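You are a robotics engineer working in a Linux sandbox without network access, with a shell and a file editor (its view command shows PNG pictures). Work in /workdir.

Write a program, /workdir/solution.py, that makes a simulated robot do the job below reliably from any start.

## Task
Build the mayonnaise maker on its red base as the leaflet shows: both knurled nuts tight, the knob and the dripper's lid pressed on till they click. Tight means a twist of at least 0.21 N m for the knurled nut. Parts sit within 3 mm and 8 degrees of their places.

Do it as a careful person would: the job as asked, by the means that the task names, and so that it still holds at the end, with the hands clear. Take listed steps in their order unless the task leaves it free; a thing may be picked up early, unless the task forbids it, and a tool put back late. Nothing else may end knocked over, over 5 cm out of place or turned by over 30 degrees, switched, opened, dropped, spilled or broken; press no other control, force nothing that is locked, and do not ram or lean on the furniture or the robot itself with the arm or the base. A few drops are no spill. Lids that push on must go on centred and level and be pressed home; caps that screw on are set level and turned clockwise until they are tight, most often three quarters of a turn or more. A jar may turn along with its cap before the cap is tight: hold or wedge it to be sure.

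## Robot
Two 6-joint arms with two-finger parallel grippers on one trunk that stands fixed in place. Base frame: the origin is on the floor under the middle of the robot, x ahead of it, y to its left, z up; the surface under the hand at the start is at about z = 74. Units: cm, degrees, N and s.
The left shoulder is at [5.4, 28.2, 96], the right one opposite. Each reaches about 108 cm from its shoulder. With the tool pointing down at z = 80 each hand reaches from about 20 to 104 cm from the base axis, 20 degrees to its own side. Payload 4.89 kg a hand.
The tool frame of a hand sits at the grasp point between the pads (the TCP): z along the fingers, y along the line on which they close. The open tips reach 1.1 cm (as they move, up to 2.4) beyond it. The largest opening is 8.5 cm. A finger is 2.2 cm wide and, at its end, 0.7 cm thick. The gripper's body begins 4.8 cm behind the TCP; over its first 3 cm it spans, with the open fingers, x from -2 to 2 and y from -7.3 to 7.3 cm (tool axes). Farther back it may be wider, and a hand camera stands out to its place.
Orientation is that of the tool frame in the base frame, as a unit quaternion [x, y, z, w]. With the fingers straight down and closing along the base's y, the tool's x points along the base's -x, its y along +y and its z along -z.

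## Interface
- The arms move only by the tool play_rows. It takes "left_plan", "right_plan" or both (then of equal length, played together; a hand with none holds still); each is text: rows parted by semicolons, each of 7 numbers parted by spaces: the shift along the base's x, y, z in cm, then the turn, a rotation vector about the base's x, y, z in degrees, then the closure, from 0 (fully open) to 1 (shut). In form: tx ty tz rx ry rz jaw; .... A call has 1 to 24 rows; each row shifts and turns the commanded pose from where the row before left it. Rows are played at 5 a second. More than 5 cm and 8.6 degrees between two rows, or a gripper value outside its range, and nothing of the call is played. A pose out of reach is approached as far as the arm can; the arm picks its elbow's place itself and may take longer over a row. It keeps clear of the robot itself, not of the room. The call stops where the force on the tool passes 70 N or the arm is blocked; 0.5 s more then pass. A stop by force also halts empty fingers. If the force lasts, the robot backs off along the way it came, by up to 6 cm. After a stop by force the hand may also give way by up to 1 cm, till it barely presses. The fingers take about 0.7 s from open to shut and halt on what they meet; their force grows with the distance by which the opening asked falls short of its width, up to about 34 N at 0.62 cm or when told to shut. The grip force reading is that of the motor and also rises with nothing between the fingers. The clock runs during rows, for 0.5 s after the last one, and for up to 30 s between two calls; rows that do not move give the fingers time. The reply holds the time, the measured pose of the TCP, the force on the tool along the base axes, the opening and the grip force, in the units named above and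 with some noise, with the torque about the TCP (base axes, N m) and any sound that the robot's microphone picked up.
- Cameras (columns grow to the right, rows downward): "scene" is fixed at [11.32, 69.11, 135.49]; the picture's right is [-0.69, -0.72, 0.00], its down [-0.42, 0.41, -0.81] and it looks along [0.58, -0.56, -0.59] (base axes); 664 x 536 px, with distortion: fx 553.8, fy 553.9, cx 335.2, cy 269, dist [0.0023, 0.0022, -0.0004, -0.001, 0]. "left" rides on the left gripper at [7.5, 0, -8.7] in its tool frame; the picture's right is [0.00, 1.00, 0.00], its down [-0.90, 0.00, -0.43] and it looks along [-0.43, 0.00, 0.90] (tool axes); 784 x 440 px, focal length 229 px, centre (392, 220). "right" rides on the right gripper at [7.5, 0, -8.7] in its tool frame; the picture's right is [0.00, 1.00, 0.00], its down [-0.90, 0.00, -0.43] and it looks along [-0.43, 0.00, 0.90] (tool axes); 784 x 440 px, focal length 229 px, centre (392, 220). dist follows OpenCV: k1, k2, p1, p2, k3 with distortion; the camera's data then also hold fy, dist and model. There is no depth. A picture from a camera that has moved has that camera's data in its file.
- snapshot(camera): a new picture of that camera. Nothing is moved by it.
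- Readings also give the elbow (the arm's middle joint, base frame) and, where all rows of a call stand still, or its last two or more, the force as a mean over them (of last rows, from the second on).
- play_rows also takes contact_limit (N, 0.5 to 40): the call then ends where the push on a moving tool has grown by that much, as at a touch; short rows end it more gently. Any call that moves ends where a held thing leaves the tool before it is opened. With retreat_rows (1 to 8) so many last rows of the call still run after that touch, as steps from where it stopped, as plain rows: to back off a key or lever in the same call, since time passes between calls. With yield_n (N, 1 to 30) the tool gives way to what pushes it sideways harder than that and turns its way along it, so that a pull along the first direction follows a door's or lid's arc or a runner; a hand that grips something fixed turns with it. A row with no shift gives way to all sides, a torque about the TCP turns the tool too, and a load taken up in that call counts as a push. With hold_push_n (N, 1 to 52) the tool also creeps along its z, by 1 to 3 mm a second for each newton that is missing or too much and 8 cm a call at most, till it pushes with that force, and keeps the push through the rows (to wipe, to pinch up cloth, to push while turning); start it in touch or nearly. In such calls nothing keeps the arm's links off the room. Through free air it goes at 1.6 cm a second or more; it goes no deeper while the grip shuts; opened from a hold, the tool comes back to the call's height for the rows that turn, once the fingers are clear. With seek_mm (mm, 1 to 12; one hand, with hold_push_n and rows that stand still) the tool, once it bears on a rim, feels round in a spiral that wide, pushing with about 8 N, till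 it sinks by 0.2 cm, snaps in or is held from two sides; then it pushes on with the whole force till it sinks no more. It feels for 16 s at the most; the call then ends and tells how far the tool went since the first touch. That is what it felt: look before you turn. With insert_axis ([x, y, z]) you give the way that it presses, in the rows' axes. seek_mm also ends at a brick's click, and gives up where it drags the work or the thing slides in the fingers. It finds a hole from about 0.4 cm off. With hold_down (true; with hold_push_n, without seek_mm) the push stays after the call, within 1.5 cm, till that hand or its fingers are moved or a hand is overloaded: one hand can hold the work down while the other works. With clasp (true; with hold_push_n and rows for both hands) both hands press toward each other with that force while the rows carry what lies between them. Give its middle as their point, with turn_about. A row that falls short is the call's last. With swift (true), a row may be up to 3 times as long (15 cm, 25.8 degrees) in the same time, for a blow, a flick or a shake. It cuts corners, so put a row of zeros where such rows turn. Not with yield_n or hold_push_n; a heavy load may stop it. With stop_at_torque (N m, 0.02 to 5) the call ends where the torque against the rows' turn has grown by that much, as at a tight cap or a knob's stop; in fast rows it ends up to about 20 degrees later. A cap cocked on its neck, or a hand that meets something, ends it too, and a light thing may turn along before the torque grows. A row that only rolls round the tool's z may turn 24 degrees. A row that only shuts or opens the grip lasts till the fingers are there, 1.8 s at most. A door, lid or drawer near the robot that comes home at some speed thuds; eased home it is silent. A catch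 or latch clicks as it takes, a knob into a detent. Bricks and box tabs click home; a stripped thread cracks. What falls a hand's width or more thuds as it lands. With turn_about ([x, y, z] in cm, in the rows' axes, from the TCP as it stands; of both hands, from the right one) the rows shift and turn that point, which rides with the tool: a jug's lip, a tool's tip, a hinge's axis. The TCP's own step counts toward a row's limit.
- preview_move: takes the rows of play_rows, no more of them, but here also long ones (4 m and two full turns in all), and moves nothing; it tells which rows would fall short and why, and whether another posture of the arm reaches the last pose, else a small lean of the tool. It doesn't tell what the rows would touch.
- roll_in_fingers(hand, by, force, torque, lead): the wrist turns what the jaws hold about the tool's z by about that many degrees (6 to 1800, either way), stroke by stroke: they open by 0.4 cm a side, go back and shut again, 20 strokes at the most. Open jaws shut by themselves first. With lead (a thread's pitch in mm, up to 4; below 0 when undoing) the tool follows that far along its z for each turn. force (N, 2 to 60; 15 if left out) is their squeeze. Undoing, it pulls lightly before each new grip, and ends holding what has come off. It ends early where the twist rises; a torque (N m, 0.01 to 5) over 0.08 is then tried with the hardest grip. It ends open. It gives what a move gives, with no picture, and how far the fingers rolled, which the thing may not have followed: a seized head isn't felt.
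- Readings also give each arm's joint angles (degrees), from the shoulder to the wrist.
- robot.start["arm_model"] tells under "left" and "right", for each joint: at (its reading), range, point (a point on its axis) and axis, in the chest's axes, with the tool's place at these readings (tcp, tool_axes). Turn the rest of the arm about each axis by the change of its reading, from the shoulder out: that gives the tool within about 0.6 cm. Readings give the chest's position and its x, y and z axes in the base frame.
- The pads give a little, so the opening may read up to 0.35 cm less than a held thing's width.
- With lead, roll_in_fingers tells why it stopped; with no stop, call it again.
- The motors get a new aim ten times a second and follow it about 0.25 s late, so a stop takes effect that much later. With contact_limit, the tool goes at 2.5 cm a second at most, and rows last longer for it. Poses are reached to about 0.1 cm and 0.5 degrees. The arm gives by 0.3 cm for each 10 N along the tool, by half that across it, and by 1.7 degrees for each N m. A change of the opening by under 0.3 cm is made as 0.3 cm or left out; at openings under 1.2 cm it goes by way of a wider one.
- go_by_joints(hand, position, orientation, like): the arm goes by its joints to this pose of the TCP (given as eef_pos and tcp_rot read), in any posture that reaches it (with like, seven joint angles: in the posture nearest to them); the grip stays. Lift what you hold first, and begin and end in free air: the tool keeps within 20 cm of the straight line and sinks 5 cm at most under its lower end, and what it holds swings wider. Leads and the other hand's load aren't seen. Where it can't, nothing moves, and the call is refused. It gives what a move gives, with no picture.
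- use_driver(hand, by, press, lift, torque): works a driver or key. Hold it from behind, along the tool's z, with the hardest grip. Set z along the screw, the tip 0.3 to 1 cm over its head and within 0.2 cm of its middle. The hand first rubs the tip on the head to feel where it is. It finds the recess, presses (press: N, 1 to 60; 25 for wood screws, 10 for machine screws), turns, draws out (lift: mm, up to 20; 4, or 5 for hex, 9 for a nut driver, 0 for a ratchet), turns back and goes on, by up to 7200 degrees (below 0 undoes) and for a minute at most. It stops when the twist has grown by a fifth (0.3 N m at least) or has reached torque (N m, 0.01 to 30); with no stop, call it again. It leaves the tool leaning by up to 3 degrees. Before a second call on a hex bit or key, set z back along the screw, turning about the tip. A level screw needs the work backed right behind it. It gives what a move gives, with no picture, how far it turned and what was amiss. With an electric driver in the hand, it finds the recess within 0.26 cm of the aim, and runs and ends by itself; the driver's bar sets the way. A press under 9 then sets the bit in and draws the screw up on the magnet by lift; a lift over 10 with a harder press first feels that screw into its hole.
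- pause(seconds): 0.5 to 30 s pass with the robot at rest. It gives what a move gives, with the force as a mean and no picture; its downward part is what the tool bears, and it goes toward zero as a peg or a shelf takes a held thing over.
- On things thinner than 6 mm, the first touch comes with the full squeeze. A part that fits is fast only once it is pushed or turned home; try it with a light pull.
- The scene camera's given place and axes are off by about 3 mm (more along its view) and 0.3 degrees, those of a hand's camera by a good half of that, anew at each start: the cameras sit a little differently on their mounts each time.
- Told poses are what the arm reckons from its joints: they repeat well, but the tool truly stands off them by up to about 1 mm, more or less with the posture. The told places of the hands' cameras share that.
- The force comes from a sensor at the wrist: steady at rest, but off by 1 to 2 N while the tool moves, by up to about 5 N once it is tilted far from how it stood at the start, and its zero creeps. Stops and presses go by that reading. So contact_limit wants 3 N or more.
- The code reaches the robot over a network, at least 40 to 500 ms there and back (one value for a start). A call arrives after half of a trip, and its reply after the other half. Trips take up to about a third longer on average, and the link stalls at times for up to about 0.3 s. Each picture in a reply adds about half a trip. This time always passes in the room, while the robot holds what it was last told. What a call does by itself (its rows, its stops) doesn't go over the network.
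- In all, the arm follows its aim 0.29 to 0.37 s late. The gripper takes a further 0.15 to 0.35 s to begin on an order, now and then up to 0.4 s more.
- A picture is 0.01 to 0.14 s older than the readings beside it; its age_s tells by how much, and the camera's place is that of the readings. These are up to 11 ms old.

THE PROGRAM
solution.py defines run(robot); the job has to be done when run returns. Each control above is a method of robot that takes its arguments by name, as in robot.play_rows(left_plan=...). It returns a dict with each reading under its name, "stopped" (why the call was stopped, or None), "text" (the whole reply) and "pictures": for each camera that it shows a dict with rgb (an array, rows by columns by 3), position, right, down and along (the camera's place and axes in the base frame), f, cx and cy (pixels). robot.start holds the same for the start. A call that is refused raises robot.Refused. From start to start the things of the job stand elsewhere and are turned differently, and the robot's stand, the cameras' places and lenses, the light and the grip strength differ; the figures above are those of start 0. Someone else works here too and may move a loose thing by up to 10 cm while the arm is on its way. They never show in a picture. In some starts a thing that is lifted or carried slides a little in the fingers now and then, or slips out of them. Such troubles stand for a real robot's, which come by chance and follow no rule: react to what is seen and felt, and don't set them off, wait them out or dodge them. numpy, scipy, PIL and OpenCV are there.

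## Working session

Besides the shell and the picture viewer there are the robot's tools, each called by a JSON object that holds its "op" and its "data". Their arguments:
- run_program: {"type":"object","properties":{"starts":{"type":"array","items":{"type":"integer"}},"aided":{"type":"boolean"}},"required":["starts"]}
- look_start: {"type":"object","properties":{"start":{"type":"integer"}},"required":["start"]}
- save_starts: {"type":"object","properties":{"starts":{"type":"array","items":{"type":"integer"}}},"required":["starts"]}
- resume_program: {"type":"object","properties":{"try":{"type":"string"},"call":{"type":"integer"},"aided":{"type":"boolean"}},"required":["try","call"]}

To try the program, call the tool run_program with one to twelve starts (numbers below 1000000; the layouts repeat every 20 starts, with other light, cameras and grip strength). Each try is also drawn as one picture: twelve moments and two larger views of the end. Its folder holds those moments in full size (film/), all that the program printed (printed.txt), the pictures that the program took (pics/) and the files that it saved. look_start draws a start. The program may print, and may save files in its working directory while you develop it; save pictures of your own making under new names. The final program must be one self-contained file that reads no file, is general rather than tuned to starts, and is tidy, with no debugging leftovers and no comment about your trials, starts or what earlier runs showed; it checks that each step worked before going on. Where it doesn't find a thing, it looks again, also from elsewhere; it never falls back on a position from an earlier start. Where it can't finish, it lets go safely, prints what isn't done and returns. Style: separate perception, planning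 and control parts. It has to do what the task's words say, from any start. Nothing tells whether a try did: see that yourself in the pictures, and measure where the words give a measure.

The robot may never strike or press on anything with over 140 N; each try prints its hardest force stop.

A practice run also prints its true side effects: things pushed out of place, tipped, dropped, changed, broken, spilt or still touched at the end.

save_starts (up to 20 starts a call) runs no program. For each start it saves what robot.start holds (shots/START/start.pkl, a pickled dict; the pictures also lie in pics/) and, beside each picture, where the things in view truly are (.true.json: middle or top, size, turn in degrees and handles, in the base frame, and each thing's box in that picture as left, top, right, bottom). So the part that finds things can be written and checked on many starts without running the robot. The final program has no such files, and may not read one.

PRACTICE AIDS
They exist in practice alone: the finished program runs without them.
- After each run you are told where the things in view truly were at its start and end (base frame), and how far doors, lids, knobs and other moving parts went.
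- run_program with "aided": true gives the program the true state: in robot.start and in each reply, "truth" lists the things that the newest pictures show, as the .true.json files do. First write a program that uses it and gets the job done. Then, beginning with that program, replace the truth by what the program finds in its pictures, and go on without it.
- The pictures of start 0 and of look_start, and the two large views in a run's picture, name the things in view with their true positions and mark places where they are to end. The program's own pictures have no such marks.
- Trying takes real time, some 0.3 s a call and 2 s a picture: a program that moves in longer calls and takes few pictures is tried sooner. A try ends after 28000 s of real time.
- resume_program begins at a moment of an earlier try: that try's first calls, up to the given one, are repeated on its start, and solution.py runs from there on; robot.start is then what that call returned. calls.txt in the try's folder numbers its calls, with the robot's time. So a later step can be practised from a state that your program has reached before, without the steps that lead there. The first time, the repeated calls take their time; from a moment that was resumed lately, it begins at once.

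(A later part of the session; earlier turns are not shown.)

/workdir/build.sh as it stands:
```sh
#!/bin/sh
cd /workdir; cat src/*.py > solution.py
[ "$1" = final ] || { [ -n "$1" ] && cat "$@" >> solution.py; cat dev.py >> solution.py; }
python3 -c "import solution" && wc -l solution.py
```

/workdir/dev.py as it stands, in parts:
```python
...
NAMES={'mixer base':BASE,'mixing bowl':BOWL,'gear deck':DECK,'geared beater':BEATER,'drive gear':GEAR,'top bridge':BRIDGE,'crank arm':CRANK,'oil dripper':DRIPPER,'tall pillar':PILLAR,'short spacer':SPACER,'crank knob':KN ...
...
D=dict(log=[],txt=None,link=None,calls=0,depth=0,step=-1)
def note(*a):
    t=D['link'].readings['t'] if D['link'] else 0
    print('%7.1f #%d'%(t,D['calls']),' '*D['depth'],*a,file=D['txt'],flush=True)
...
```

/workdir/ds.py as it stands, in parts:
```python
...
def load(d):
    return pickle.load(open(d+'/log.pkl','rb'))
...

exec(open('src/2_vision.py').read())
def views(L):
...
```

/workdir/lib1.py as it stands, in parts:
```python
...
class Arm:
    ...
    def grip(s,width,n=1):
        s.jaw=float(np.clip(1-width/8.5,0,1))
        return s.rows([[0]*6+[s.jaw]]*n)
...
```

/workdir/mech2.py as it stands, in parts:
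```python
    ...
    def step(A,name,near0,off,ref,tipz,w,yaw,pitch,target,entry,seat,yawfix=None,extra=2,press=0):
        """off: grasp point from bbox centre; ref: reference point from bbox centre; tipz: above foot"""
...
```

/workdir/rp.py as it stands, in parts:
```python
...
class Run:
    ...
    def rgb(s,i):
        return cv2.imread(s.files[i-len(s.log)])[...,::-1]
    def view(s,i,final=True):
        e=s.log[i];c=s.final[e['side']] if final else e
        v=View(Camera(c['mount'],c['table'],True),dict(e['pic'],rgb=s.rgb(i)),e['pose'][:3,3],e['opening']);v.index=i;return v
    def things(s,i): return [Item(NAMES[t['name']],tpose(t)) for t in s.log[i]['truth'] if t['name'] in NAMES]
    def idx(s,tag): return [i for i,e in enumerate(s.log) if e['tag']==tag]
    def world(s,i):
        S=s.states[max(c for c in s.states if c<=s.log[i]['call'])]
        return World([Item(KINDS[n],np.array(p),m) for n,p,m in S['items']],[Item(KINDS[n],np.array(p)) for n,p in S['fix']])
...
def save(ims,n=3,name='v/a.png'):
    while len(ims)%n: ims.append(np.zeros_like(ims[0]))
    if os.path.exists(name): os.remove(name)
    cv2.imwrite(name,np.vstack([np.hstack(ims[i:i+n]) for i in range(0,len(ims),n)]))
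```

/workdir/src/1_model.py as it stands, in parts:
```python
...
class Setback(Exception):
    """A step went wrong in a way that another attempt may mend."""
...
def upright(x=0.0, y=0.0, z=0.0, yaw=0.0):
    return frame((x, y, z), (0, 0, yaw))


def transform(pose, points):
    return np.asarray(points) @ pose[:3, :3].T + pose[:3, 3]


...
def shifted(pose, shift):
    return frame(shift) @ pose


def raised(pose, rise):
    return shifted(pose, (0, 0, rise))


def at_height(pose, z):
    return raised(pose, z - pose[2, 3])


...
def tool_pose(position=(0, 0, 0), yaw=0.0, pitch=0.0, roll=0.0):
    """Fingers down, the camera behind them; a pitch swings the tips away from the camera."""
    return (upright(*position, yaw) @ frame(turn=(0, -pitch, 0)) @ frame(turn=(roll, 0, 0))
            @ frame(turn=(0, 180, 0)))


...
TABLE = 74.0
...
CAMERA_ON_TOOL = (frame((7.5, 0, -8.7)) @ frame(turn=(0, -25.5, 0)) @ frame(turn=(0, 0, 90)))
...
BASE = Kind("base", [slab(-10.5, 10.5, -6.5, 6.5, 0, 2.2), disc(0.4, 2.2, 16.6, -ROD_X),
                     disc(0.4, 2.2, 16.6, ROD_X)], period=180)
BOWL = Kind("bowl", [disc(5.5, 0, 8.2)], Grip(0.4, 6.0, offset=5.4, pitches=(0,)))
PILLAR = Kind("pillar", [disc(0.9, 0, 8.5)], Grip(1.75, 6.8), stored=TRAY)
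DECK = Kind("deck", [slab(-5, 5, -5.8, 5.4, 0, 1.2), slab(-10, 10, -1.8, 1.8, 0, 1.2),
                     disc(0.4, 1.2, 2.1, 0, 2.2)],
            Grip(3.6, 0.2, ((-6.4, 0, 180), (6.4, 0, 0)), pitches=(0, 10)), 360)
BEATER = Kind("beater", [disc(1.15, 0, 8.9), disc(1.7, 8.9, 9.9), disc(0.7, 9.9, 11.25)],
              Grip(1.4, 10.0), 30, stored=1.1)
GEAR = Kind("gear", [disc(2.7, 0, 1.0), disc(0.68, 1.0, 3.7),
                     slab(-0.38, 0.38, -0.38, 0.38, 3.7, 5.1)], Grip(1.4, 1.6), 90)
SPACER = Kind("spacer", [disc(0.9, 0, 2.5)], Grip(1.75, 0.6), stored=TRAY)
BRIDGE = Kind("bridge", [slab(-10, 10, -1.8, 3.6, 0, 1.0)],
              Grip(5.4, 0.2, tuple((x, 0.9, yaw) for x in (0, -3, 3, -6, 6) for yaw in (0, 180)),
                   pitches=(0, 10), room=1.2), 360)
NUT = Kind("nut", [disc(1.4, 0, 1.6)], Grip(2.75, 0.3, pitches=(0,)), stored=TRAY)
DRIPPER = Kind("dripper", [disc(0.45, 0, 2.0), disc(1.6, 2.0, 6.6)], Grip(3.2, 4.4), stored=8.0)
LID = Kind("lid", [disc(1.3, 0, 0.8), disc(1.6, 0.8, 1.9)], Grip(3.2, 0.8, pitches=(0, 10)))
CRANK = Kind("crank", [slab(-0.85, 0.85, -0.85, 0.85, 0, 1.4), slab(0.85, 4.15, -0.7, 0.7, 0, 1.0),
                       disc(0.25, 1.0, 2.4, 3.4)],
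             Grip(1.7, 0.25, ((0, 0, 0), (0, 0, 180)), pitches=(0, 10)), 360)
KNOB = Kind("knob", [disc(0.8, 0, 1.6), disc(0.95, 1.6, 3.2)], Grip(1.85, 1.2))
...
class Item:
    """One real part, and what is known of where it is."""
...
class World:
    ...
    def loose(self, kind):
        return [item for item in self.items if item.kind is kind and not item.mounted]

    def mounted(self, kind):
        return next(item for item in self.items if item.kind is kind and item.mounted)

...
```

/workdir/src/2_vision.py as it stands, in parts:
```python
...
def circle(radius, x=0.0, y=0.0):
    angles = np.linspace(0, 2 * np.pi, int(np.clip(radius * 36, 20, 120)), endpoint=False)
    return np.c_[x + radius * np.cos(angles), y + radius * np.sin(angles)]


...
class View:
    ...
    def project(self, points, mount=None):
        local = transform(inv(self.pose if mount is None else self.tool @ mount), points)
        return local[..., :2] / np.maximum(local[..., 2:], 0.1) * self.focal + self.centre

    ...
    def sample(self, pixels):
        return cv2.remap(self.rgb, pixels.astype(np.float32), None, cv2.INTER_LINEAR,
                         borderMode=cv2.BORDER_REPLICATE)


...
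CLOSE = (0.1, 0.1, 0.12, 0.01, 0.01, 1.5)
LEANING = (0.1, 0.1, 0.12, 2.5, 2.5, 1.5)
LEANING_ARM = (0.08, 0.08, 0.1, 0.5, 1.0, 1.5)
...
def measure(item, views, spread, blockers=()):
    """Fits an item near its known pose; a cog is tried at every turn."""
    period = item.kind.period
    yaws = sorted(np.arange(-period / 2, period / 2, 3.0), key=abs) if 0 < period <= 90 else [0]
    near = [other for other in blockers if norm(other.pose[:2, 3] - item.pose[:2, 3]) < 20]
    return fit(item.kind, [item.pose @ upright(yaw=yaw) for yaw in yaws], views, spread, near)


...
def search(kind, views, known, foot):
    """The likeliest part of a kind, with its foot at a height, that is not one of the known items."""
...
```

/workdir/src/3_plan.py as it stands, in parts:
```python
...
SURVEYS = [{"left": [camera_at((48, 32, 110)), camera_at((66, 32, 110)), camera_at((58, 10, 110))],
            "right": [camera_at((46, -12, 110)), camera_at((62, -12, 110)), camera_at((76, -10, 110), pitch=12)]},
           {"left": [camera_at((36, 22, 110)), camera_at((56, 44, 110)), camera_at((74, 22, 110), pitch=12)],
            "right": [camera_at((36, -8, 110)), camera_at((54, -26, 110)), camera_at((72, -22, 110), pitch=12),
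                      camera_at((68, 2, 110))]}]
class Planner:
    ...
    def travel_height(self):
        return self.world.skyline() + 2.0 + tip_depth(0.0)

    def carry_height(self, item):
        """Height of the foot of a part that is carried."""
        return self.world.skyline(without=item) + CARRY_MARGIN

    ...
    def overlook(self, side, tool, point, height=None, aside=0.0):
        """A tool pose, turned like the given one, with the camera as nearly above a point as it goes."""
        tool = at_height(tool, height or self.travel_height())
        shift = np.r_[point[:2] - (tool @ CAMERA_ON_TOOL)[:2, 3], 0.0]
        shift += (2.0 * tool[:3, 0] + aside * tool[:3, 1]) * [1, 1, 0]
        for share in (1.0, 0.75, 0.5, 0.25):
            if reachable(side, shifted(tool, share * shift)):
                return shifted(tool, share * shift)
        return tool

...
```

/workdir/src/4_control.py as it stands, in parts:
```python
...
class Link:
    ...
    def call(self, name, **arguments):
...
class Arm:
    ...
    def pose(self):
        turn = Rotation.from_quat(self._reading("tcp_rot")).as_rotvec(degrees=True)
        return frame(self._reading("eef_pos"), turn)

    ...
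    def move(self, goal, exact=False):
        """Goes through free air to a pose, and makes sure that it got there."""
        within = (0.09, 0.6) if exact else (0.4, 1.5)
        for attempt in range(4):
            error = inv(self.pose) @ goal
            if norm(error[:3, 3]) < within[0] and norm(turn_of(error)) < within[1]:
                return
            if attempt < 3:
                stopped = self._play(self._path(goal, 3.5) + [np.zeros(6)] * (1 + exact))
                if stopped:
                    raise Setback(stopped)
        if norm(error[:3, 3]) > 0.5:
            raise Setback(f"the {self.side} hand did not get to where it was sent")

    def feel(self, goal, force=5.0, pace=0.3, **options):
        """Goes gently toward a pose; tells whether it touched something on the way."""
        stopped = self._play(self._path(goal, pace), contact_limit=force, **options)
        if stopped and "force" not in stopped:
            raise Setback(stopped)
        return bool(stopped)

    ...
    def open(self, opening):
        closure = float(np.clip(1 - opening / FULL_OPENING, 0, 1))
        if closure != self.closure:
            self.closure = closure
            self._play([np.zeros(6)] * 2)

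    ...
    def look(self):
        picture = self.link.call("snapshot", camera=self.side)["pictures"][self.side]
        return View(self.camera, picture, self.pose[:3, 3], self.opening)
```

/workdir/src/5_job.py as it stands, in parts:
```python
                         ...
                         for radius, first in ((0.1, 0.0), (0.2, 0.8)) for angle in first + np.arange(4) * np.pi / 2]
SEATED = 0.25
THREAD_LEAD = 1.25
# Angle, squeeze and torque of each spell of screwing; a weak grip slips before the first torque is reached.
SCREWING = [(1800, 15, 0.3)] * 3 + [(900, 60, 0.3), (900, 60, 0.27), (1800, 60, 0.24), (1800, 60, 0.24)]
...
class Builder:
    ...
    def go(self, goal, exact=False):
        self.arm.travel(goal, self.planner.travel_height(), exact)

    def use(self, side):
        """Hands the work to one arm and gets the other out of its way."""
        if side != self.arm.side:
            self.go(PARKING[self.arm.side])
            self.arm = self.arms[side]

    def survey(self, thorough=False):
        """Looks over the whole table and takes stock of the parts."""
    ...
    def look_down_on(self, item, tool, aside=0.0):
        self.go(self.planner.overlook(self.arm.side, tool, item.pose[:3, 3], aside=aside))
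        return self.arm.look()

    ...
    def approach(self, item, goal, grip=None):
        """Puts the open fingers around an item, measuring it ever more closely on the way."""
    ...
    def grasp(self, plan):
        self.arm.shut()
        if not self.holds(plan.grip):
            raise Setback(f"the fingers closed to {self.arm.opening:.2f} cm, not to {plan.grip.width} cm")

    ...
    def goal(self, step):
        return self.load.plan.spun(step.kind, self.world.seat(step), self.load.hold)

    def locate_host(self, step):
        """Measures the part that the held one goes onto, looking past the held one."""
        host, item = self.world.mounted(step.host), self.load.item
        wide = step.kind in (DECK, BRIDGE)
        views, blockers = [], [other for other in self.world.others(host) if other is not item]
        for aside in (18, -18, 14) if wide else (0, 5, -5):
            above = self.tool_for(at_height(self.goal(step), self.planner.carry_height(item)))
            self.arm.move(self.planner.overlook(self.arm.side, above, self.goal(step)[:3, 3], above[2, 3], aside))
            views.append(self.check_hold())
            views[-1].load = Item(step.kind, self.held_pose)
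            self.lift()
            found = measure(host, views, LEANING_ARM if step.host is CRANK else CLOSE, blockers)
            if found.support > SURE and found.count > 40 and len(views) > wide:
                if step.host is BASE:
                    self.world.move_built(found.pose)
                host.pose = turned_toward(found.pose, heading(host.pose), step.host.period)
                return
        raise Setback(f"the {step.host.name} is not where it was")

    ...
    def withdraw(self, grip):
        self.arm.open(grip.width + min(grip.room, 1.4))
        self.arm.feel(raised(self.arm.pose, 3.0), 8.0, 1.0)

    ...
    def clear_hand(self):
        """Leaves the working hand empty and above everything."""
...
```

View /workdir/v/a.png

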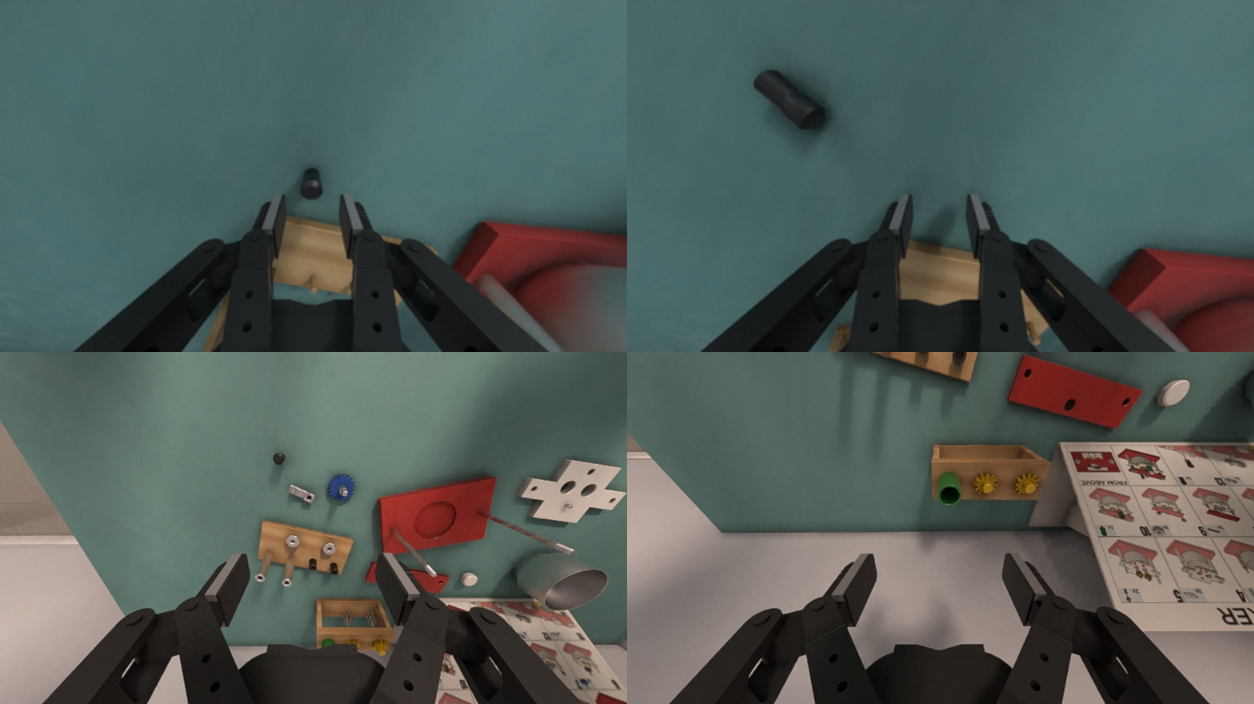

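```bash
cd /workdir && f(){ sed 's/  */ /g' | cut -c1-${1:-150}; }; echo 36; n=$(grep -n "nut is not in its place" runs/018_start36/notes.txt | head -1 | cut -d: -f1); sed -n "$((n-20)),$((n))p" runs/018_start36/notes.txt | f; echo 39; grep "fit base" runs/018_start39/notes.txt | sed -n '8,16p' | f; echo 37; grep -B5 "base is not where" runs/018_start37/notes.txt | f
```

```text
36
 978.0 #435 touch at 5.0 N short [-0. -0.02 0.78] F [ 0.7 -0.6 0.2]
 978.0 #436 fit nut SLID [140] sup 0.81 n 56 moved [ 0. 0.01 -0.01] [0. 0. 0.] err [ 0.7 -17.06 1.2 ] 0.0 tilt 0
 980.0 #437 -> False foot 1.00
 980.0 #437 thread_on [0.1 0. ]
 983.5 #439 touch at 5.0 N short [-0.01 -0.05 0.78] F [-0.9 -0.4 -0.2]
 983.5 #440 fit nut SLID [141] sup 0.72 n 56 moved [-0. 0. -0.] [ 0. 0. -0.] err [ 0.79 -17.11 1.2 ] 0.0 tilt 0
 985.5 #441 -> False foot 1.02
 985.5 #441 thread_on [0. 0.1]
 989.0 #443 touch at 5.0 N short [0.05 0.02 0.86] F [-0.1 -0.5 -0.2]
 989.0 #444 fit nut SLID [142] sup 0.85 n 56 moved [ 0. 0.01 -0.01] [0. 0. 0.] err [ 0.74 -16.91 1.27] 0.0 tilt 0
 991.0 #445 -> False foot 0.99
 991.0 #445 thread_on [-0.1 0. ]
 994.6 #447 touch at 5.0 N short [ 0.05 -0.05 0.44] F [-0.7 0.6 -1.9]
 994.6 #447 -> True foot 0.09
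 996.4 #448 heard: thud
 998.7 #449 heard: thud, thud, thud
 998.7 #449 in_place
 1000.3 #451 fit nut CLOSE [143] sup 0.04 n 69 moved [ 0.05 -0.04 -0.01] [ 0. -0. 0.] err [ 0.69 -17.04 0.86] 0.0 tilt 0
 1002.5 #453 fit nut CLOSE [143, 144] sup 0.04 n 138 moved [ 0.13 -0.08 0.12] [ 0. -0. 0.] err [ 0.76 -17.07 0.99] 0.0 tilt 0
 1005.2 #455 fit nut CLOSE [144, 145] sup 0.06 n 138 moved [0.04 0.1 0.36] [0. 0. 0.] err [ 0.67 -16.9 1.22] 0.0 tilt 0
 1005.2 #455 SETBACK the nut is not in its place
39
 143.4 #80 fit base CLOSE [32] sup 0.80 n 137 moved [0.02 0. 0.03] [0. 0. 0.] err [0.04 0.02 0.01] -0.2 tilt 0
 186.9 #107 fit base CLOSE [40] sup 0.92 n 61 moved [0.02 0.09 0.11] [0. 0. 0.1] err [0.06 0.11 0.13] -0.1 tilt 0
 231.8 #135 fit base CLOSE [48] sup 0.72 n 56 moved [-0.07 -0.03 -0.01] [ 0. -0. -0.1] err [-0. 0.08 0.12] -0.2 tilt 0
 235.5 #137 fit base CLOSE [48, 49] sup 0.29 n 116 moved [-0.01 -0.22 -0.04] [ 0. 0. -0.2] err [ 0.05 -0.1 0.09] -0.3 tilt 0
 239.0 #139 fit base CLOSE [48, 49, 50] sup 0.27 n 156 moved [-0.03 -0.2 -0.03] [ 0. 0. -0.1] err [ 0.04 -0.09 0.1 ] -0.2 tilt 0
 397.2 #219 fit base CLOSE [80] sup 0.73 n 56 moved [-0.03 0.01 -0.01] [ 0. -0. -0.1] err [0.03 0.12 0.12] -0.2 tilt 0
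 401.0 #221 fit base CLOSE [80, 81] sup 0.25 n 118 moved [-0. -0.21 -0.03] [ 0. 0. -0.] err [ 0.06 -0.09 0.1 ] -0.2 tilt 0
 404.6 #223 fit base CLOSE [80, 81, 82] sup 0.25 n 158 moved [-0.03 -0.2 -0.01] [ 0. 0. -0.] err [ 0.04 -0.09 0.12] -0.2 tilt 0
 503.6 #276 fit base CLOSE [102] sup 0.68 n 36 moved [-0. -0.09 0.01] [ 0. -0. -0.6] err [0.06 0.02 0.14] -0.7 tilt 0
37
 182.8 #109 fit base CLOSE [40] sup 0.00 n 0 moved [0. 0. 0.] [ 0. -0. -0.] err [-0.08 -0.02 0.05] -0.0 tilt 0
 184.4 #111 fit pillar SLID [41] sup 0.76 n 40 moved [ 0. -0.01 -0.01] [ 0. 0. -0.] err [-0.09 -0.03 0.04] 0.0 tilt 0
 184.4 #111 fit base CLOSE [40, 41] sup 0.00 n 0 moved [0. 0. 0.] [ 0. -0. -0.] err [-0.08 -0.02 0.05] -0.0 tilt 0
 186.3 #113 fit pillar SLID [42] sup 0.77 n 40 moved [ 0. -0.01 -0.01] [0. 0. 0.] err [-0.04 -0.03 -0.05] 0.0 tilt 1
 186.3 #113 fit base CLOSE [40, 41, 42] sup 0.00 n 0 moved [0. 0. 0.] [ 0. -0. -0.] err [-0.08 -0.02 0.05] -0.0 tilt 0
 186.3 #113 SETBACK the base is not where it was
```

```bash
cd /workdir && f(){ sed 's/  */ /g' | cut -c1-${1:-150}; }; grep "fit base" runs/018_start36/notes.txt | sed -n '9,22p' | f; cat > t_tmp.py <<'EOF'
import glob,re,numpy as np,collections
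S=collections.defaultdict(list)
for d in sorted(glob.glob('runs/018*')):
    st=None;last=None
    for l in open(d+'/notes.txt'):
        if '=====' in l: st=l.split()[-1]
        m=re.search(r'fit (\w+) (CLOSE|LEANING_ARM) .*sup ([\d.]+) n (\d+) .*err \[(.*?)\] (\S+)',l)
        if 'locate_host' in l: last='on'
        if m and last: last=(float(m.group(3)),int(m.group(4)),*map(float,m.group(5).split()),float(m.group(6)))
        if 'thread_on' in l and isinstance(last,tuple): S[st].append(last);last=None
        if 'approach' in l: last=None
        if '-> False' in l: S[st+' miss'].append(d[-2:])
np.set_printoptions(suppress=True,precision=2,linewidth=200)
for k,v in S.items():
    if 'miss' in k: print(k,dict(collections.Counter(v)))
    else: v=np.array(v);print(k,len(v),'sup min %.2f'%v[:,0].min(),'n min %d'%v[:,1].min(),'err rms',np.sqrt((v[:,2:]**2).mean(0)),'max',np.abs(v[:,2:]).max(0))
EOF
python3 t_tmp.py
```

```text
 268.9 #140 fit base CLOSE [49, 50] sup 0.72 n 118 moved [-0.03 -0.02 0.07] [ 0. -0. -0.1] err [-0.12 -0.11 0.03] 0.4 tilt 0
 533.6 #278 fit base CLOSE [93] sup 0.90 n 69 moved [0.11 0.04 0.1 ] [-0. 0. 0.1] err [-0.01 -0.08 0.13] 0.5 tilt 0
 580.0 #305 fit base CLOSE [101] sup 0.72 n 111 moved [-0.08 0.02 0.04] [-0. -0. 0.2] err [-0.09 -0.05 0.17] 0.6 tilt 0
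 687.3 #359 fit base CLOSE [117] sup 0.81 n 117 moved [-0. -0.04 -0.22] [-0. 0. -0.3] err [-0.09 -0.09 -0.04] 0.4 tilt 0
 691.6 #361 fit base CLOSE [117, 118] sup 0.83 n 234 moved [ 0.06 -0.03 -0.13] [-0. 0. -0.3] err [-0.03 -0.08 0.05] 0.3 tilt 0
 735.1 #387 fit base CLOSE [126] sup 0.89 n 75 moved [-0.03 -0.04 -0.04] [ 0. -0. 0.1] err [-0.06 -0.12 0.01] 0.4 tilt 0
 971.8 #431 fit base CLOSE [138] sup 0.92 n 75 moved [-0.06 0.06 0.07] [ 0. -0. 0.3] err [-0.02 -0.06 0.07] 0.8 tilt 0
bowl 12 sup min 0.86 n min 179 err rms [0.05 0.06 0.09 0.25] max [0.1  0.12 0.16 0.4 ]
pillar 23 sup min 0.67 n min 61 err rms [0.06 0.06 0.09 0.32] max [0.11 0.12 0.15 0.6 ]
deck 10 sup min 0.47 n min 102 err rms [0.07 0.06 0.13 0.27] max [0.13 0.11 0.21 0.4 ]
beater 20 sup min 0.85 n min 89 err rms [0.05 0.03 0.11 0.35] max [0.14 0.08 0.16 0.6 ]
beater miss {'33': 1, '36': 1}
gear 10 sup min 0.84 n min 164 err rms [0.04 0.03 0.07 0.33] max [0.06 0.06 0.12 0.5 ]
spacer 25 sup min 0.72 n min 69 err rms [0.05 0.05 0.17 0.32] max [0.1  0.1  0.28 0.6 ]
bridge 9 sup min 0.75 n min 167 err rms [0.06 0.06 0.12 0.28] max [0.1  0.13 0.16 0.4 ]
nut 18 sup min 0.72 n min 43 err rms [0.05 0.05 0.1  0.34] max [0.09 0.12 0.13 0.8 ]
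dripper 8 sup min 0.79 n min 84 err rms [0.05 0.03 0.14 0.33] max [0.08 0.04 0.17 0.5 ]
lid 7 sup min 0.90 n min 57 err rms [0.05 0.07 0.04 0.  ] max [0.08 0.15 0.06 0.  ]
crank 6 sup min 0.80 n min 66 err rms [0.05 0.03 0.1  0.69] max [0.06 0.06 0.19 1.1 ]
knob 5 sup min 0.79 n min 148 err rms [0.04 0.11 0.19 0.47] max [0.06 0.16 0.28 0.7 ]
spacer miss {'35': 54}
pillar miss {'36': 1, '41': 1}
nut miss {'36': 3, '37': 2, '40': 3}
```

```bash
cd /workdir && cat > t_tmp.py <<'EOF'
from rp import *
R=Run('runs/018_start36');ims=[]
for i in 138,139,140,141,142,143:
    v=R.view(i);W=R.world(i);b=[t for t in R.things(i) if t.kind is BASE][0];tip=transform(b.pose,[(8.5,0,16.6)])
    c=v.project(tip)[0];M=np.array([[4,0,200-4*c[0]],[0,4,170-4*c[1]]]);im=cv2.warpAffine(R.rgb(i)[...,::-1],M,(400,400),flags=cv2.INTER_CUBIC)
    cv2.circle(im,(200,170),2,(255,0,255),-1);cv2.putText(im,'%d %s'%(i,R.log[i]['pose'][:3,3].round(2)),(4,14),0,.5,(0,255,255),1);ims.append(im)
save(ims)
EOF
python3 t_tmp.py; for d in runs/018*; do awk '/=====/{s=$NF} s=="nut" && /-> True/{printf "%s ", $NF}' $d/notes.txt; done
```

```text
0.02 -0.00 0.02 0.01 -0.01 0.09 0.22 -0.04 -0.05 0.23 -0.06 0.07 -0.05 0.03 0.14 -0.05 0.01 0.01 
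```

View /workdir/v/a.png

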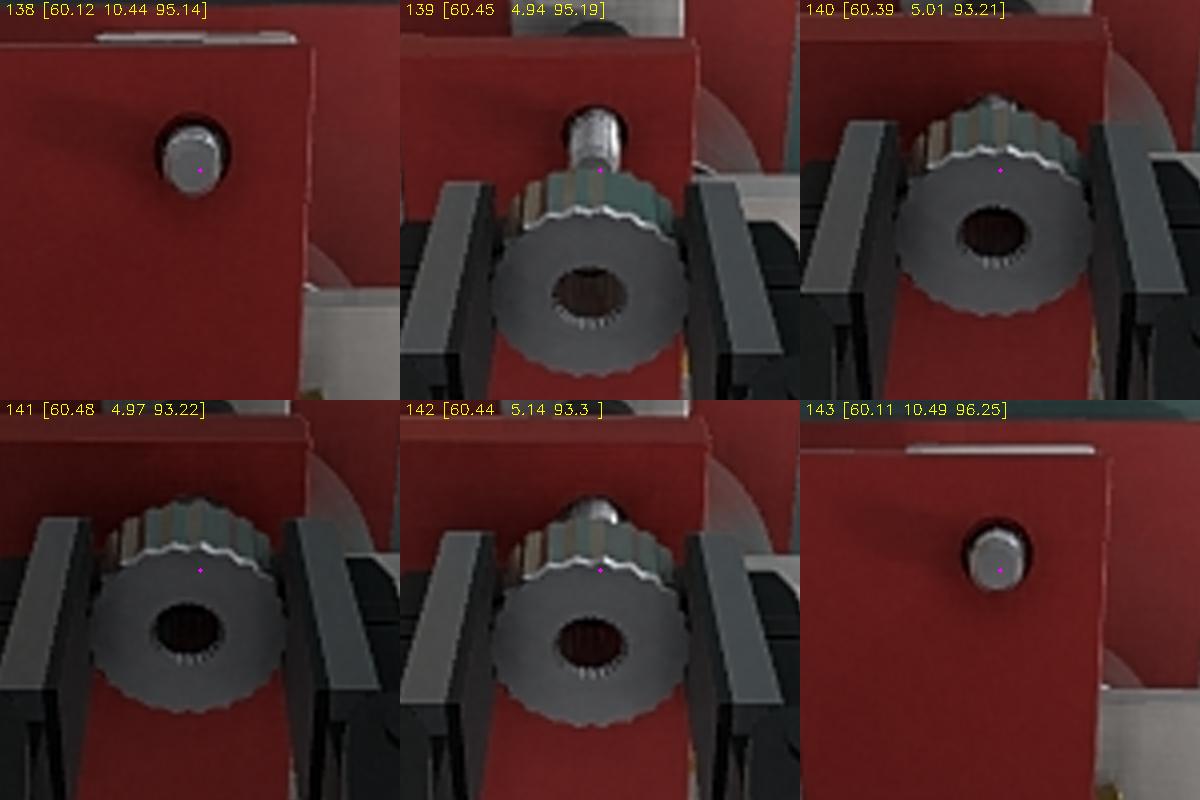

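```bash
cd /workdir && grep -E "^44[5-9] " runs/018_start36/calls.txt; cat > e3.py <<'EOF'
def EXPERIMENT(b):
    a=b.arms['left'];a.closure=1.0
    def nut(tag):
        r=b.link.call('snapshot',camera='left');note(tag,a.pose[:3,3],a.opening,a.force,[(t['centre'],t['tilt']) for t in r['truth'] if 'nut' in t['name']])
    nut('at touch');b.link.call('snapshot',camera='scene');b.link.call('pause',seconds=1);nut('paused')
    a.open(3.0);nut('open 3');b.link.call('pause',seconds=1);nut('paused');a.open(4.15);nut('open 4');b.link.call('pause',seconds=1);nut('paused')
EOF
./build.sh e3.py; python3 -c "
import pickle;L=pickle.load(open('runs/018_start36/log.pkl','rb'))['log'];print(L[142]['side'])"
```

```text
445 991.0 s play_rows
446 992.7 s play_rows
447 994.6 s play_rows
448 996.4 s play_rows
449 998.7 s play_rows
1522 solution.py
right
```

{"op": "resume_program", "data": {"try": "018_start36", "call": 447, "aided": true}}

```text
start 36: the program ran to its end; ended at 1008 s after 12 calls; force stops 0; side effects: sw nut1 is still touched; picture: runs/019_start36/film.png
truly, at the start (base frame, cm): mixer base middle [60.1, 13.6, 82.3], turned -88.0 degrees; mixing bowl middle [73.2, 41.0, 78.1], turned -73.0 degrees; gear deck middle [53.7, 39.4, 75.0], turned -101.0 degrees; geared beater middle [87.4, 0.3, 80.8], turned -74.0 degrees; geared beater middle [89.0, -5.5, 80.8], turned -74.0 degrees; drive gear middle [44.8, 6.7, 76.5], turned -94.0 degrees; top bridge middle [78.5, 16.9, 74.5], turned -89.0 degrees; crank arm middle [62.4, -15.8, 75.2], turned -68.0 degrees; oil dripper middle [90.5, -10.7, 85.3], turned -74.0 degrees; tall pillar middle [73.4, -13.2, 79.4], turned -90.0 degrees; short spacer middle [73.3, -3.2, 76.4], turned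 -90.0 degrees; tall pillar middle [73.4, -18.2, 79.4], turned -90.0 degrees; short spacer middle [73.3, -8.2, 76.4], turned -90.0 degrees; crank knob middle [50.4, -12.8, 75.6], turned -66.0 degrees; dripper lid middle [70.2, 20.0, 74.9], turned -86.0 degrees; knurled nut middle [68.3, -5.7, 76.0], turned -90.0 degrees
truly, at the end (base frame, cm): mixer base middle [60.0, 13.6, 82.3], turned -88.0 degrees; mixing bowl middle [60.1, 13.6, 79.7], turned -100.0 degrees; gear deck middle [59.8, 13.5, 85.7], turned -88.0 degrees; geared beater middle [58.7, 15.7, 82.7], turned -49.0 degrees; geared beater middle [58.8, 11.3, 82.7], turned 8.0 degrees; drive gear middle [62.2, 13.6, 88.4], turned -86.0 degrees; top bridge middle [60.9, 13.6, 88.9], turned -88.0 degrees; crank arm middle [62.4, -15.8, 75.2], turned -68.0 degrees; oil dripper middle [90.5, -10.7, 85.3], turned -74.0 degrees; tall pillar middle [59.7, 22.1, 80.4], turned -124.0 degrees; short spacer middle [59.6, 22.0, 87.1], turned -59.0 degrees; tall pillar middle [60.3, 5.1, 80.4], turned -105.0 degrees; short spacer middle [60.3, 5.0, 87.1], turned -74.0 degrees; crank knob middle [50.4, -12.8, 75.6], turned -66.0 degrees; dripper lid middle [70.2, 20.0, 74.9], turned -86.0 degrees; knurled nut middle [59.7, 22.1, 90.2], turned -172.0 degrees
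```

```bash
cd /workdir && sed -i "s/'left'/'right'/g" e3.py && ./build.sh e3.py
```

```text
1522 solution.py
```

{"op": "resume_program", "data": {"try": "018_start36", "call": 447, "aided": true}}

```text
start 36: the program ran to its end; ended at 1008 s after 12 calls; force stops 0; side effects: none; picture: runs/020_start36/film.png
truly, at the start (base frame, cm): mixer base middle [60.1, 13.6, 82.3], turned -88.0 degrees; mixing bowl middle [73.2, 41.0, 78.1], turned -73.0 degrees; gear deck middle [53.7, 39.4, 75.0], turned -101.0 degrees; geared beater middle [87.4, 0.3, 80.8], turned -74.0 degrees; geared beater middle [89.0, -5.5, 80.8], turned -74.0 degrees; drive gear middle [44.8, 6.7, 76.5], turned -94.0 degrees; top bridge middle [78.5, 16.9, 74.5], turned -89.0 degrees; crank arm middle [62.4, -15.8, 75.2], turned -68.0 degrees; oil dripper middle [90.5, -10.7, 85.3], turned -74.0 degrees; tall pillar middle [73.4, -13.2, 79.4], turned -90.0 degrees; short spacer middle [73.3, -3.2, 76.4], turned -90.0 degrees; tall pillar middle [73.4, -18.2, 79.4], turned -90.0 degrees; short spacer middle [73.3, -8.2, 76.4], turned -90.0 degrees; crank knob middle [50.4, -12.8, 75.6], turned -66.0 degrees; dripper lid middle [70.2, 20.0, 74.9], turned -86.0 degrees; knurled nut middle [68.3, -5.7, 76.0], turned -90.0 degrees
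truly, at the end (base frame, cm): mixer base middle [60.0, 13.6, 82.3], turned -88.0 degrees; mixing bowl middle [60.1, 13.6, 79.7], turned -100.0 degrees; gear deck middle [59.8, 13.5, 85.7], turned -88.0 degrees; geared beater middle [58.7, 15.7, 82.7], turned -49.0 degrees; geared beater middle [58.8, 11.3, 82.7], turned 8.0 degrees; drive gear middle [62.2, 13.6, 88.4], turned -86.0 degrees; top bridge middle [60.9, 13.6, 88.9], turned -88.0 degrees; crank arm middle [62.4, -15.8, 75.2], turned -68.0 degrees; oil dripper middle [90.5, -10.7, 85.3], turned -74.0 degrees; tall pillar middle [59.7, 22.1, 80.4], turned -124.0 degrees; short spacer middle [59.6, 22.0, 87.1], turned -59.0 degrees; tall pillar middle [60.3, 5.1, 80.4], turned -105.0 degrees; short spacer middle [60.3, 5.0, 87.1], turned -74.0 degrees; crank knob middle [50.4, -12.8, 75.6], turned -66.0 degrees; dripper lid middle [70.2, 20.0, 74.9], turned -86.0 degrees; knurled nut middle [59.7, 22.1, 90.2], turned -172.0 degrees
```

```bash
cd /workdir && d=$(ls -d runs/020*); sed 's/  */ /g' $d/notes.txt | cut -c1-200; python3 - <<EOF
import glob,cv2,numpy as np,os
F=sorted(f for f in glob.glob('$d/pics/*right.png'));print(F)
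ims=[cv2.resize(cv2.imread(f)[190:340,317:467],None,fx=2.6,fy=2.6,interpolation=cv2.INTER_CUBIC) for f in F[-6:]]
os.remove('v/a.png');cv2.imwrite('v/a.png',np.vstack([np.hstack(ims[:3]),np.hstack(ims[3:6])]))
EOF
```

```text
 994.6 #1 at touch [60.34 4.98 92.89] 2.67 [-0.7 0.6 -1.9] [([59.7, 22.1, 90.2], 0)]
 997.5 #4 paused [60.23 5.02 93.29] 2.67 [-0.2 -0.1 -0.9] [([59.7, 22.1, 90.2], 0)]
 1000.1 #6 open 3 [60.23 5.02 93.29] 3.03 [ 0.1 -0.4 -1. ] [([59.7, 22.1, 90.2], 0)]
 1002.5 #8 paused [60.23 5.02 93.29] 3.03 [ 0. -0.3 -1.2] [([59.7, 22.1, 90.2], 0)]
 1004.9 #10 open 4 [60.23 5.02 93.29] 4.11 [-0.1 -0.1 -1.3] [([59.7, 22.1, 90.2], 0)]
 1007.4 #12 paused [60.23 5.02 93.29] 4.11 [-0.1 -0.4 -1.1] [([59.7, 22.1, 90.2], 0)]
['runs/020_start36/pics/502_right.png', 'runs/020_start36/pics/505_right.png', 'runs/020_start36/pics/507_right.png', 'runs/020_start36/pics/509_right.png', 'runs/020_start36/pics/511_right.png', 'runs/020_start36/pics/513_right.png']
```

View /workdir/v/a.png

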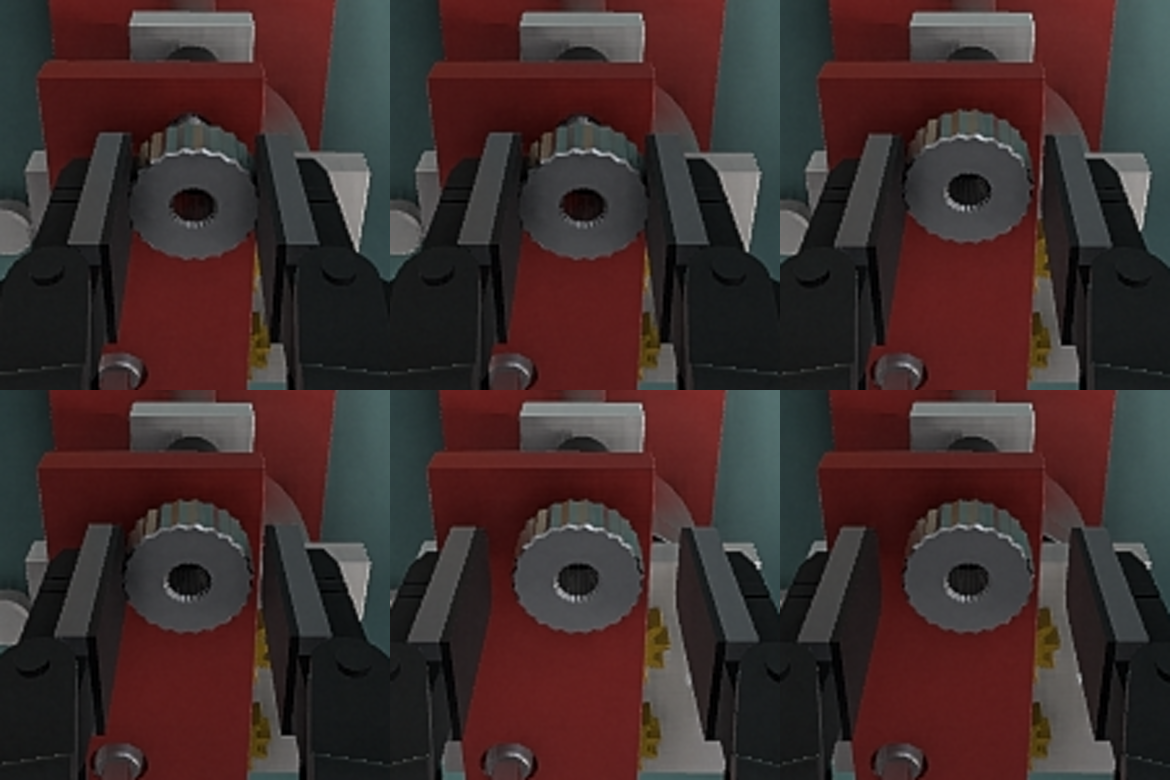

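```bash
cd /workdir && python3 - <<'EOF'
import pickle,glob,collections
seen={}
for d in sorted(glob.glob('runs/018*')):
    for e in pickle.load(open(d+'/log.pkl','rb'))['log']:
        for t in e['truth']:
            if t['name'] not in seen or (t['name'] not in('peg board',) and 0): seen[t['name']]=(d[-2:],t)
for n,(d,t) in seen.items(): print(d,{k:v for k,v in t.items() if k not in('box',)} if not any(w in n for w in 'mixer bowl deck beater gear bridge crank dripper pillar spacer nut'.split()) or 'rack' in n or 'stand' in n else (n,t['size']))
EOF
cat > t_tmp.py <<'EOF'
from rp import *
R=Run('runs/018_start35');I=R.idx('survey')
def top(v,z,x0,x1,y0,y1,c=.08):
    xs=np.arange(x0,x1,c);ys=np.arange(y0,y1,c);g=np.dstack([*np.meshgrid(xs,ys,indexing='ij'),np.full((len(xs),len(ys)),z)])
    im=np.clip(v.sample(v.project(g))[...,::-1]*110,0,255).astype(np.uint8).copy()
    for x in range(int(x0),int(x1)+1,2): cv2.putText(im,str(x),(0,int((x-x0)/c)+3),0,.35,(255,255,0));cv2.line(im,(18,int((x-x0)/c)),(24,int((x-x0)/c)),(255,255,0))
    for y in range(int(y0),int(y1)+1,4): cv2.putText(im,str(y),(int((y-y0)/c)-8,18),0,.35,(255,255,0));cv2.line(im,(int((y-y0)/c),0),(int((y-y0)/c),6),(255,255,0))
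    return im
save([top(R.view(I[5]),84,74,102,-18,12),top(R.view(I[5]),75,74,102,-18,12),top(R.view(I[4]),75.2,56,84,-30,0)],3)
EOF
python3 t_tmp.py
```

```text
33 ('mixer base', [21.0, 13.0, 16.7])
33 ('mixing bowl', [11.2, 11.0, 8.2])
33 ('gear deck', [20.0, 11.2, 2.1])
33 ('geared beater', [3.4, 3.4, 11.2])
33 ('drive gear', [5.4, 5.4, 5.1])
33 ('top bridge', [20.0, 5.4, 1.0])
33 ('crank arm', [5.0, 1.7, 2.4])
33 ('oil dripper', [3.2, 3.2, 6.6])
33 ('tall pillar', [1.8, 1.8, 8.5])
33 ('short spacer', [1.8, 1.8, 2.5])
33 ('crank knob', [1.9, 1.9, 3.2])
33 ('dripper lid', [3.2, 3.2, 1.9])
33 ('knurled nut', [2.8, 2.8, 1.6])
33 {'name': 'peg board', 'centre': [65.5, -12.8, 75.5], 'size': [20.0, 9.5, 3.0], 'yaw': -90.0, 'tilt': 0, 'foot_top_z': [74.0, 77.0]}
33 {'name': 'leaflet', 'centre': [94.7, 38.4, 87.3], 'size': [42.0, 19.3, 26.5], 'yaw': -89.0, 'tilt': 0, 'foot_top_z': [74.0, 100.5]}
33 {'name': 'beater rack', 'centre': [78.8, -17.1, 79.0], 'size': [17.0, 6.0, 10.0], 'yaw': -85.0, 'tilt': 0, 'foot_top_z': [74.0, 84.0]}
```

View /workdir/v/a.png

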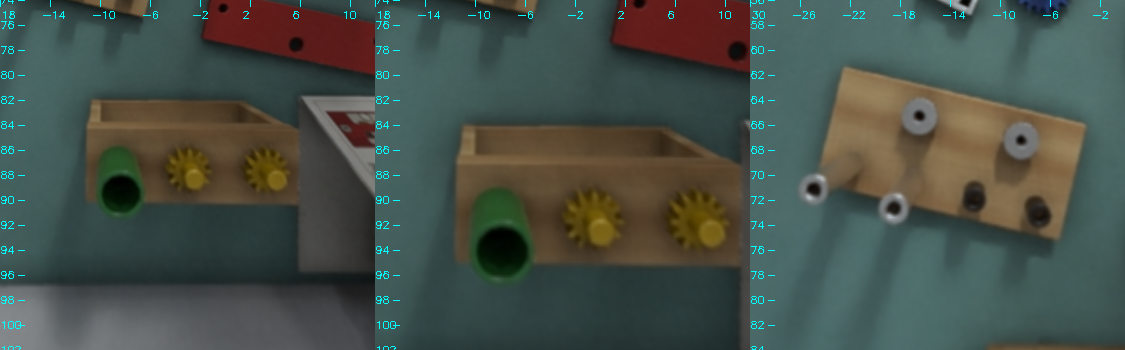

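```bash
cd /workdir && python3 - <<'EOF'
import pickle,glob
print([next((t['centre'][:2],t['yaw']) for e in pickle.load(open(d+'/log.pkl','rb'))['log'] for t in e['truth'] if t['name']=='leaflet') for d in sorted(glob.glob('runs/018*'))])
def sub(f,a,b):
    s=open(f).read();assert s.count(a)>=1,(f,a);open(f,'w').write(s.replace(a,b))
V='src/2_vision.py';P='src/3_plan.py';C='src/4_control.py';J='src/5_job.py'
sub(C,'''            raise Setback(stopped)
        return bool(stopped)
''','''            raise Setback(stopped)
        if stopped:
            self.link.call("pause", seconds=0.6)        # the hand gives way after a touch
        return bool(stopped)
''')
sub(P,'''        """A tool pose, turned like the given one, with the camera as nearly above a point as it goes."""
        tool = at_height(tool, height or self.travel_height())
        shift = np.r_[point[:2] - (tool @ CAMERA_ON_TOOL)[:2, 3], 0.0]
''','''        """A tool pose, turned like the given one, with a point in clear view of the camera."""
        tool = at_height(tool, height or self.travel_height())
        eye, along = (tool @ CAMERA_ON_TOOL)[:3, 3], tool[:3, 2]
        shift = point - eye - along * (point[2] - eye[2]) / along[2]
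''')
sub(V,"LEANING = (0.1","KNOWN = (0.1, 0.1, 0.1, 0.01, 0.01, 0.2)\nLEANING = (0.1")
sub(J,'''            found = measure(host, views, LEANING_ARM if step.host is CRANK else CLOSE, blockers)
''','''            found = measure(host, views, HOST_SPREADS.get(step.host, CLOSE), blockers)
''')
sub(J,"SEATED = 0.25\n","SEATED = 0.25\nHOST_SPREADS = {BASE: KNOWN, DECK: KNOWN, CRANK: LEANING_ARM}\n")
sub(J,'''        self.arm.open(grip.width + min(grip.room, 1.4))
''','''        self.arm.open(grip.width + 0.35)
        self.arm.open(grip.width + min(grip.room, 1.4))
''')
EOF
cat > e4.py <<'EOF'
def EXPERIMENT(b):
    import json
    rng=np.random.default_rng(int(abs(b.link.readings['right_eef_pos'][0])*100+b.link.readings['left_eef_pos'][0]*7))
    b.survey();drops=[]
    def truth():
        T={}
        for e in D['log'][-13:]:
            for t in e['truth']: T[(t['name'],tuple(t['centre']))]=t
        return list(T.values())
    def sweep():
        for side in sorted(b.arms,key=lambda s:s!=b.arm.side):
            b.use(side);b.arm.open(8.5)
            for S in SURVEYS:
                for pose in S[side]: b.go(pose);b.arm.look()
    kinds=[PILLAR,PILLAR,BEATER,BEATER,GEAR,SPACER,SPACER,NUT,NUT,DRIPPER,LID,CRANK,KNOB,BRIDGE,DECK,BOWL]
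    order=list(rng.permutation(13))[:9]+[13+int(rng.integers(3))];gone=[]
    for n,k in enumerate(order):
        kind=kinds[k];its=[i for i in b.world.loose(kind) if i not in gone]
        if not its: continue
        it=its[0];gone.append(it);a=b.arm
        try:
            base=b.world.mounted(BASE).pose;goal=at_height(base,TABLE+17)@upright(float(rng.uniform(-8,8)))
            plan=b.approach(it,goal);b.grasp(plan);a=b.arm;u=rng.uniform()
            h=b.planner.carry_height(it)-it.pose[2,3]
            if u<.6:
                rise=rng.uniform(3,max(h,3.5));a.feel(raised(a.pose,2.5),15,.6);a.move(raised(a.pose,rise-2.5))
            else:
                rise=h;a.feel(raised(a.pose,2.5),15,.6);a.move(raised(a.pose,h-2.5));s=(goal[:3,3]-it.pose[:3,3])*[1,1,0]*rng.uniform(0.1,1);a.move(shifted(a.pose,s))
            at=a.pose[:3,3]
            rows=['0 0 0.6 0 0 0 %.2f'%max(0,1-(plan.grip.width+2)/8.5)]*5 if u<.6 else ['0.4 0.4 0 0 0 0 %.2f'%max(0,1-(plan.grip.width+2)/8.5)]*5
            a.closure=max(0,1-(plan.grip.width+2)/8.5);b.link.call('play_rows',**{a.side+'_plan':';'.join(rows)});b.link.call('pause',seconds=2)
            drops.append(dict(kind=kind.name,rise=float(rise),carry=bool(u>=.6),at=at.tolist(),home=it.pose[:3,3].tolist()));note('dropped',drops[-1])
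        except Setback as e:
            note('skip',e)
            try: b.load=None;b.clear_hand()
            except Setback: pass
    sweep();T=truth()
    for t in T:
        k=NAMES.get(t['name']);c=np.array(t['centre'])
        if k and k is not BASE and any(d['kind']==k.name for d in drops) and c[2]>70 and 25<c[0]<95:
            side=b.arm.side if abs(c[1])<15 else 'left' if c[1]>0 else 'right'
            try:
                b.use(side);it=Item(k,upright(*c));tool=tool_pose(c,pitch=0 if c[0]<82 else 15);b.look_down_on(it,tool);D['log'][-1]['target']=t
            except Setback as e: note('skip',e)
    json.dump(dict(drops=drops,truth=truth()+T),open('drops.json','w'))
EOF
./build.sh e4.py
```

```text
1561 solution.pyTraceback (most recent call last):
  File "<stdin>", line 2, in <module>
StopIteration
```

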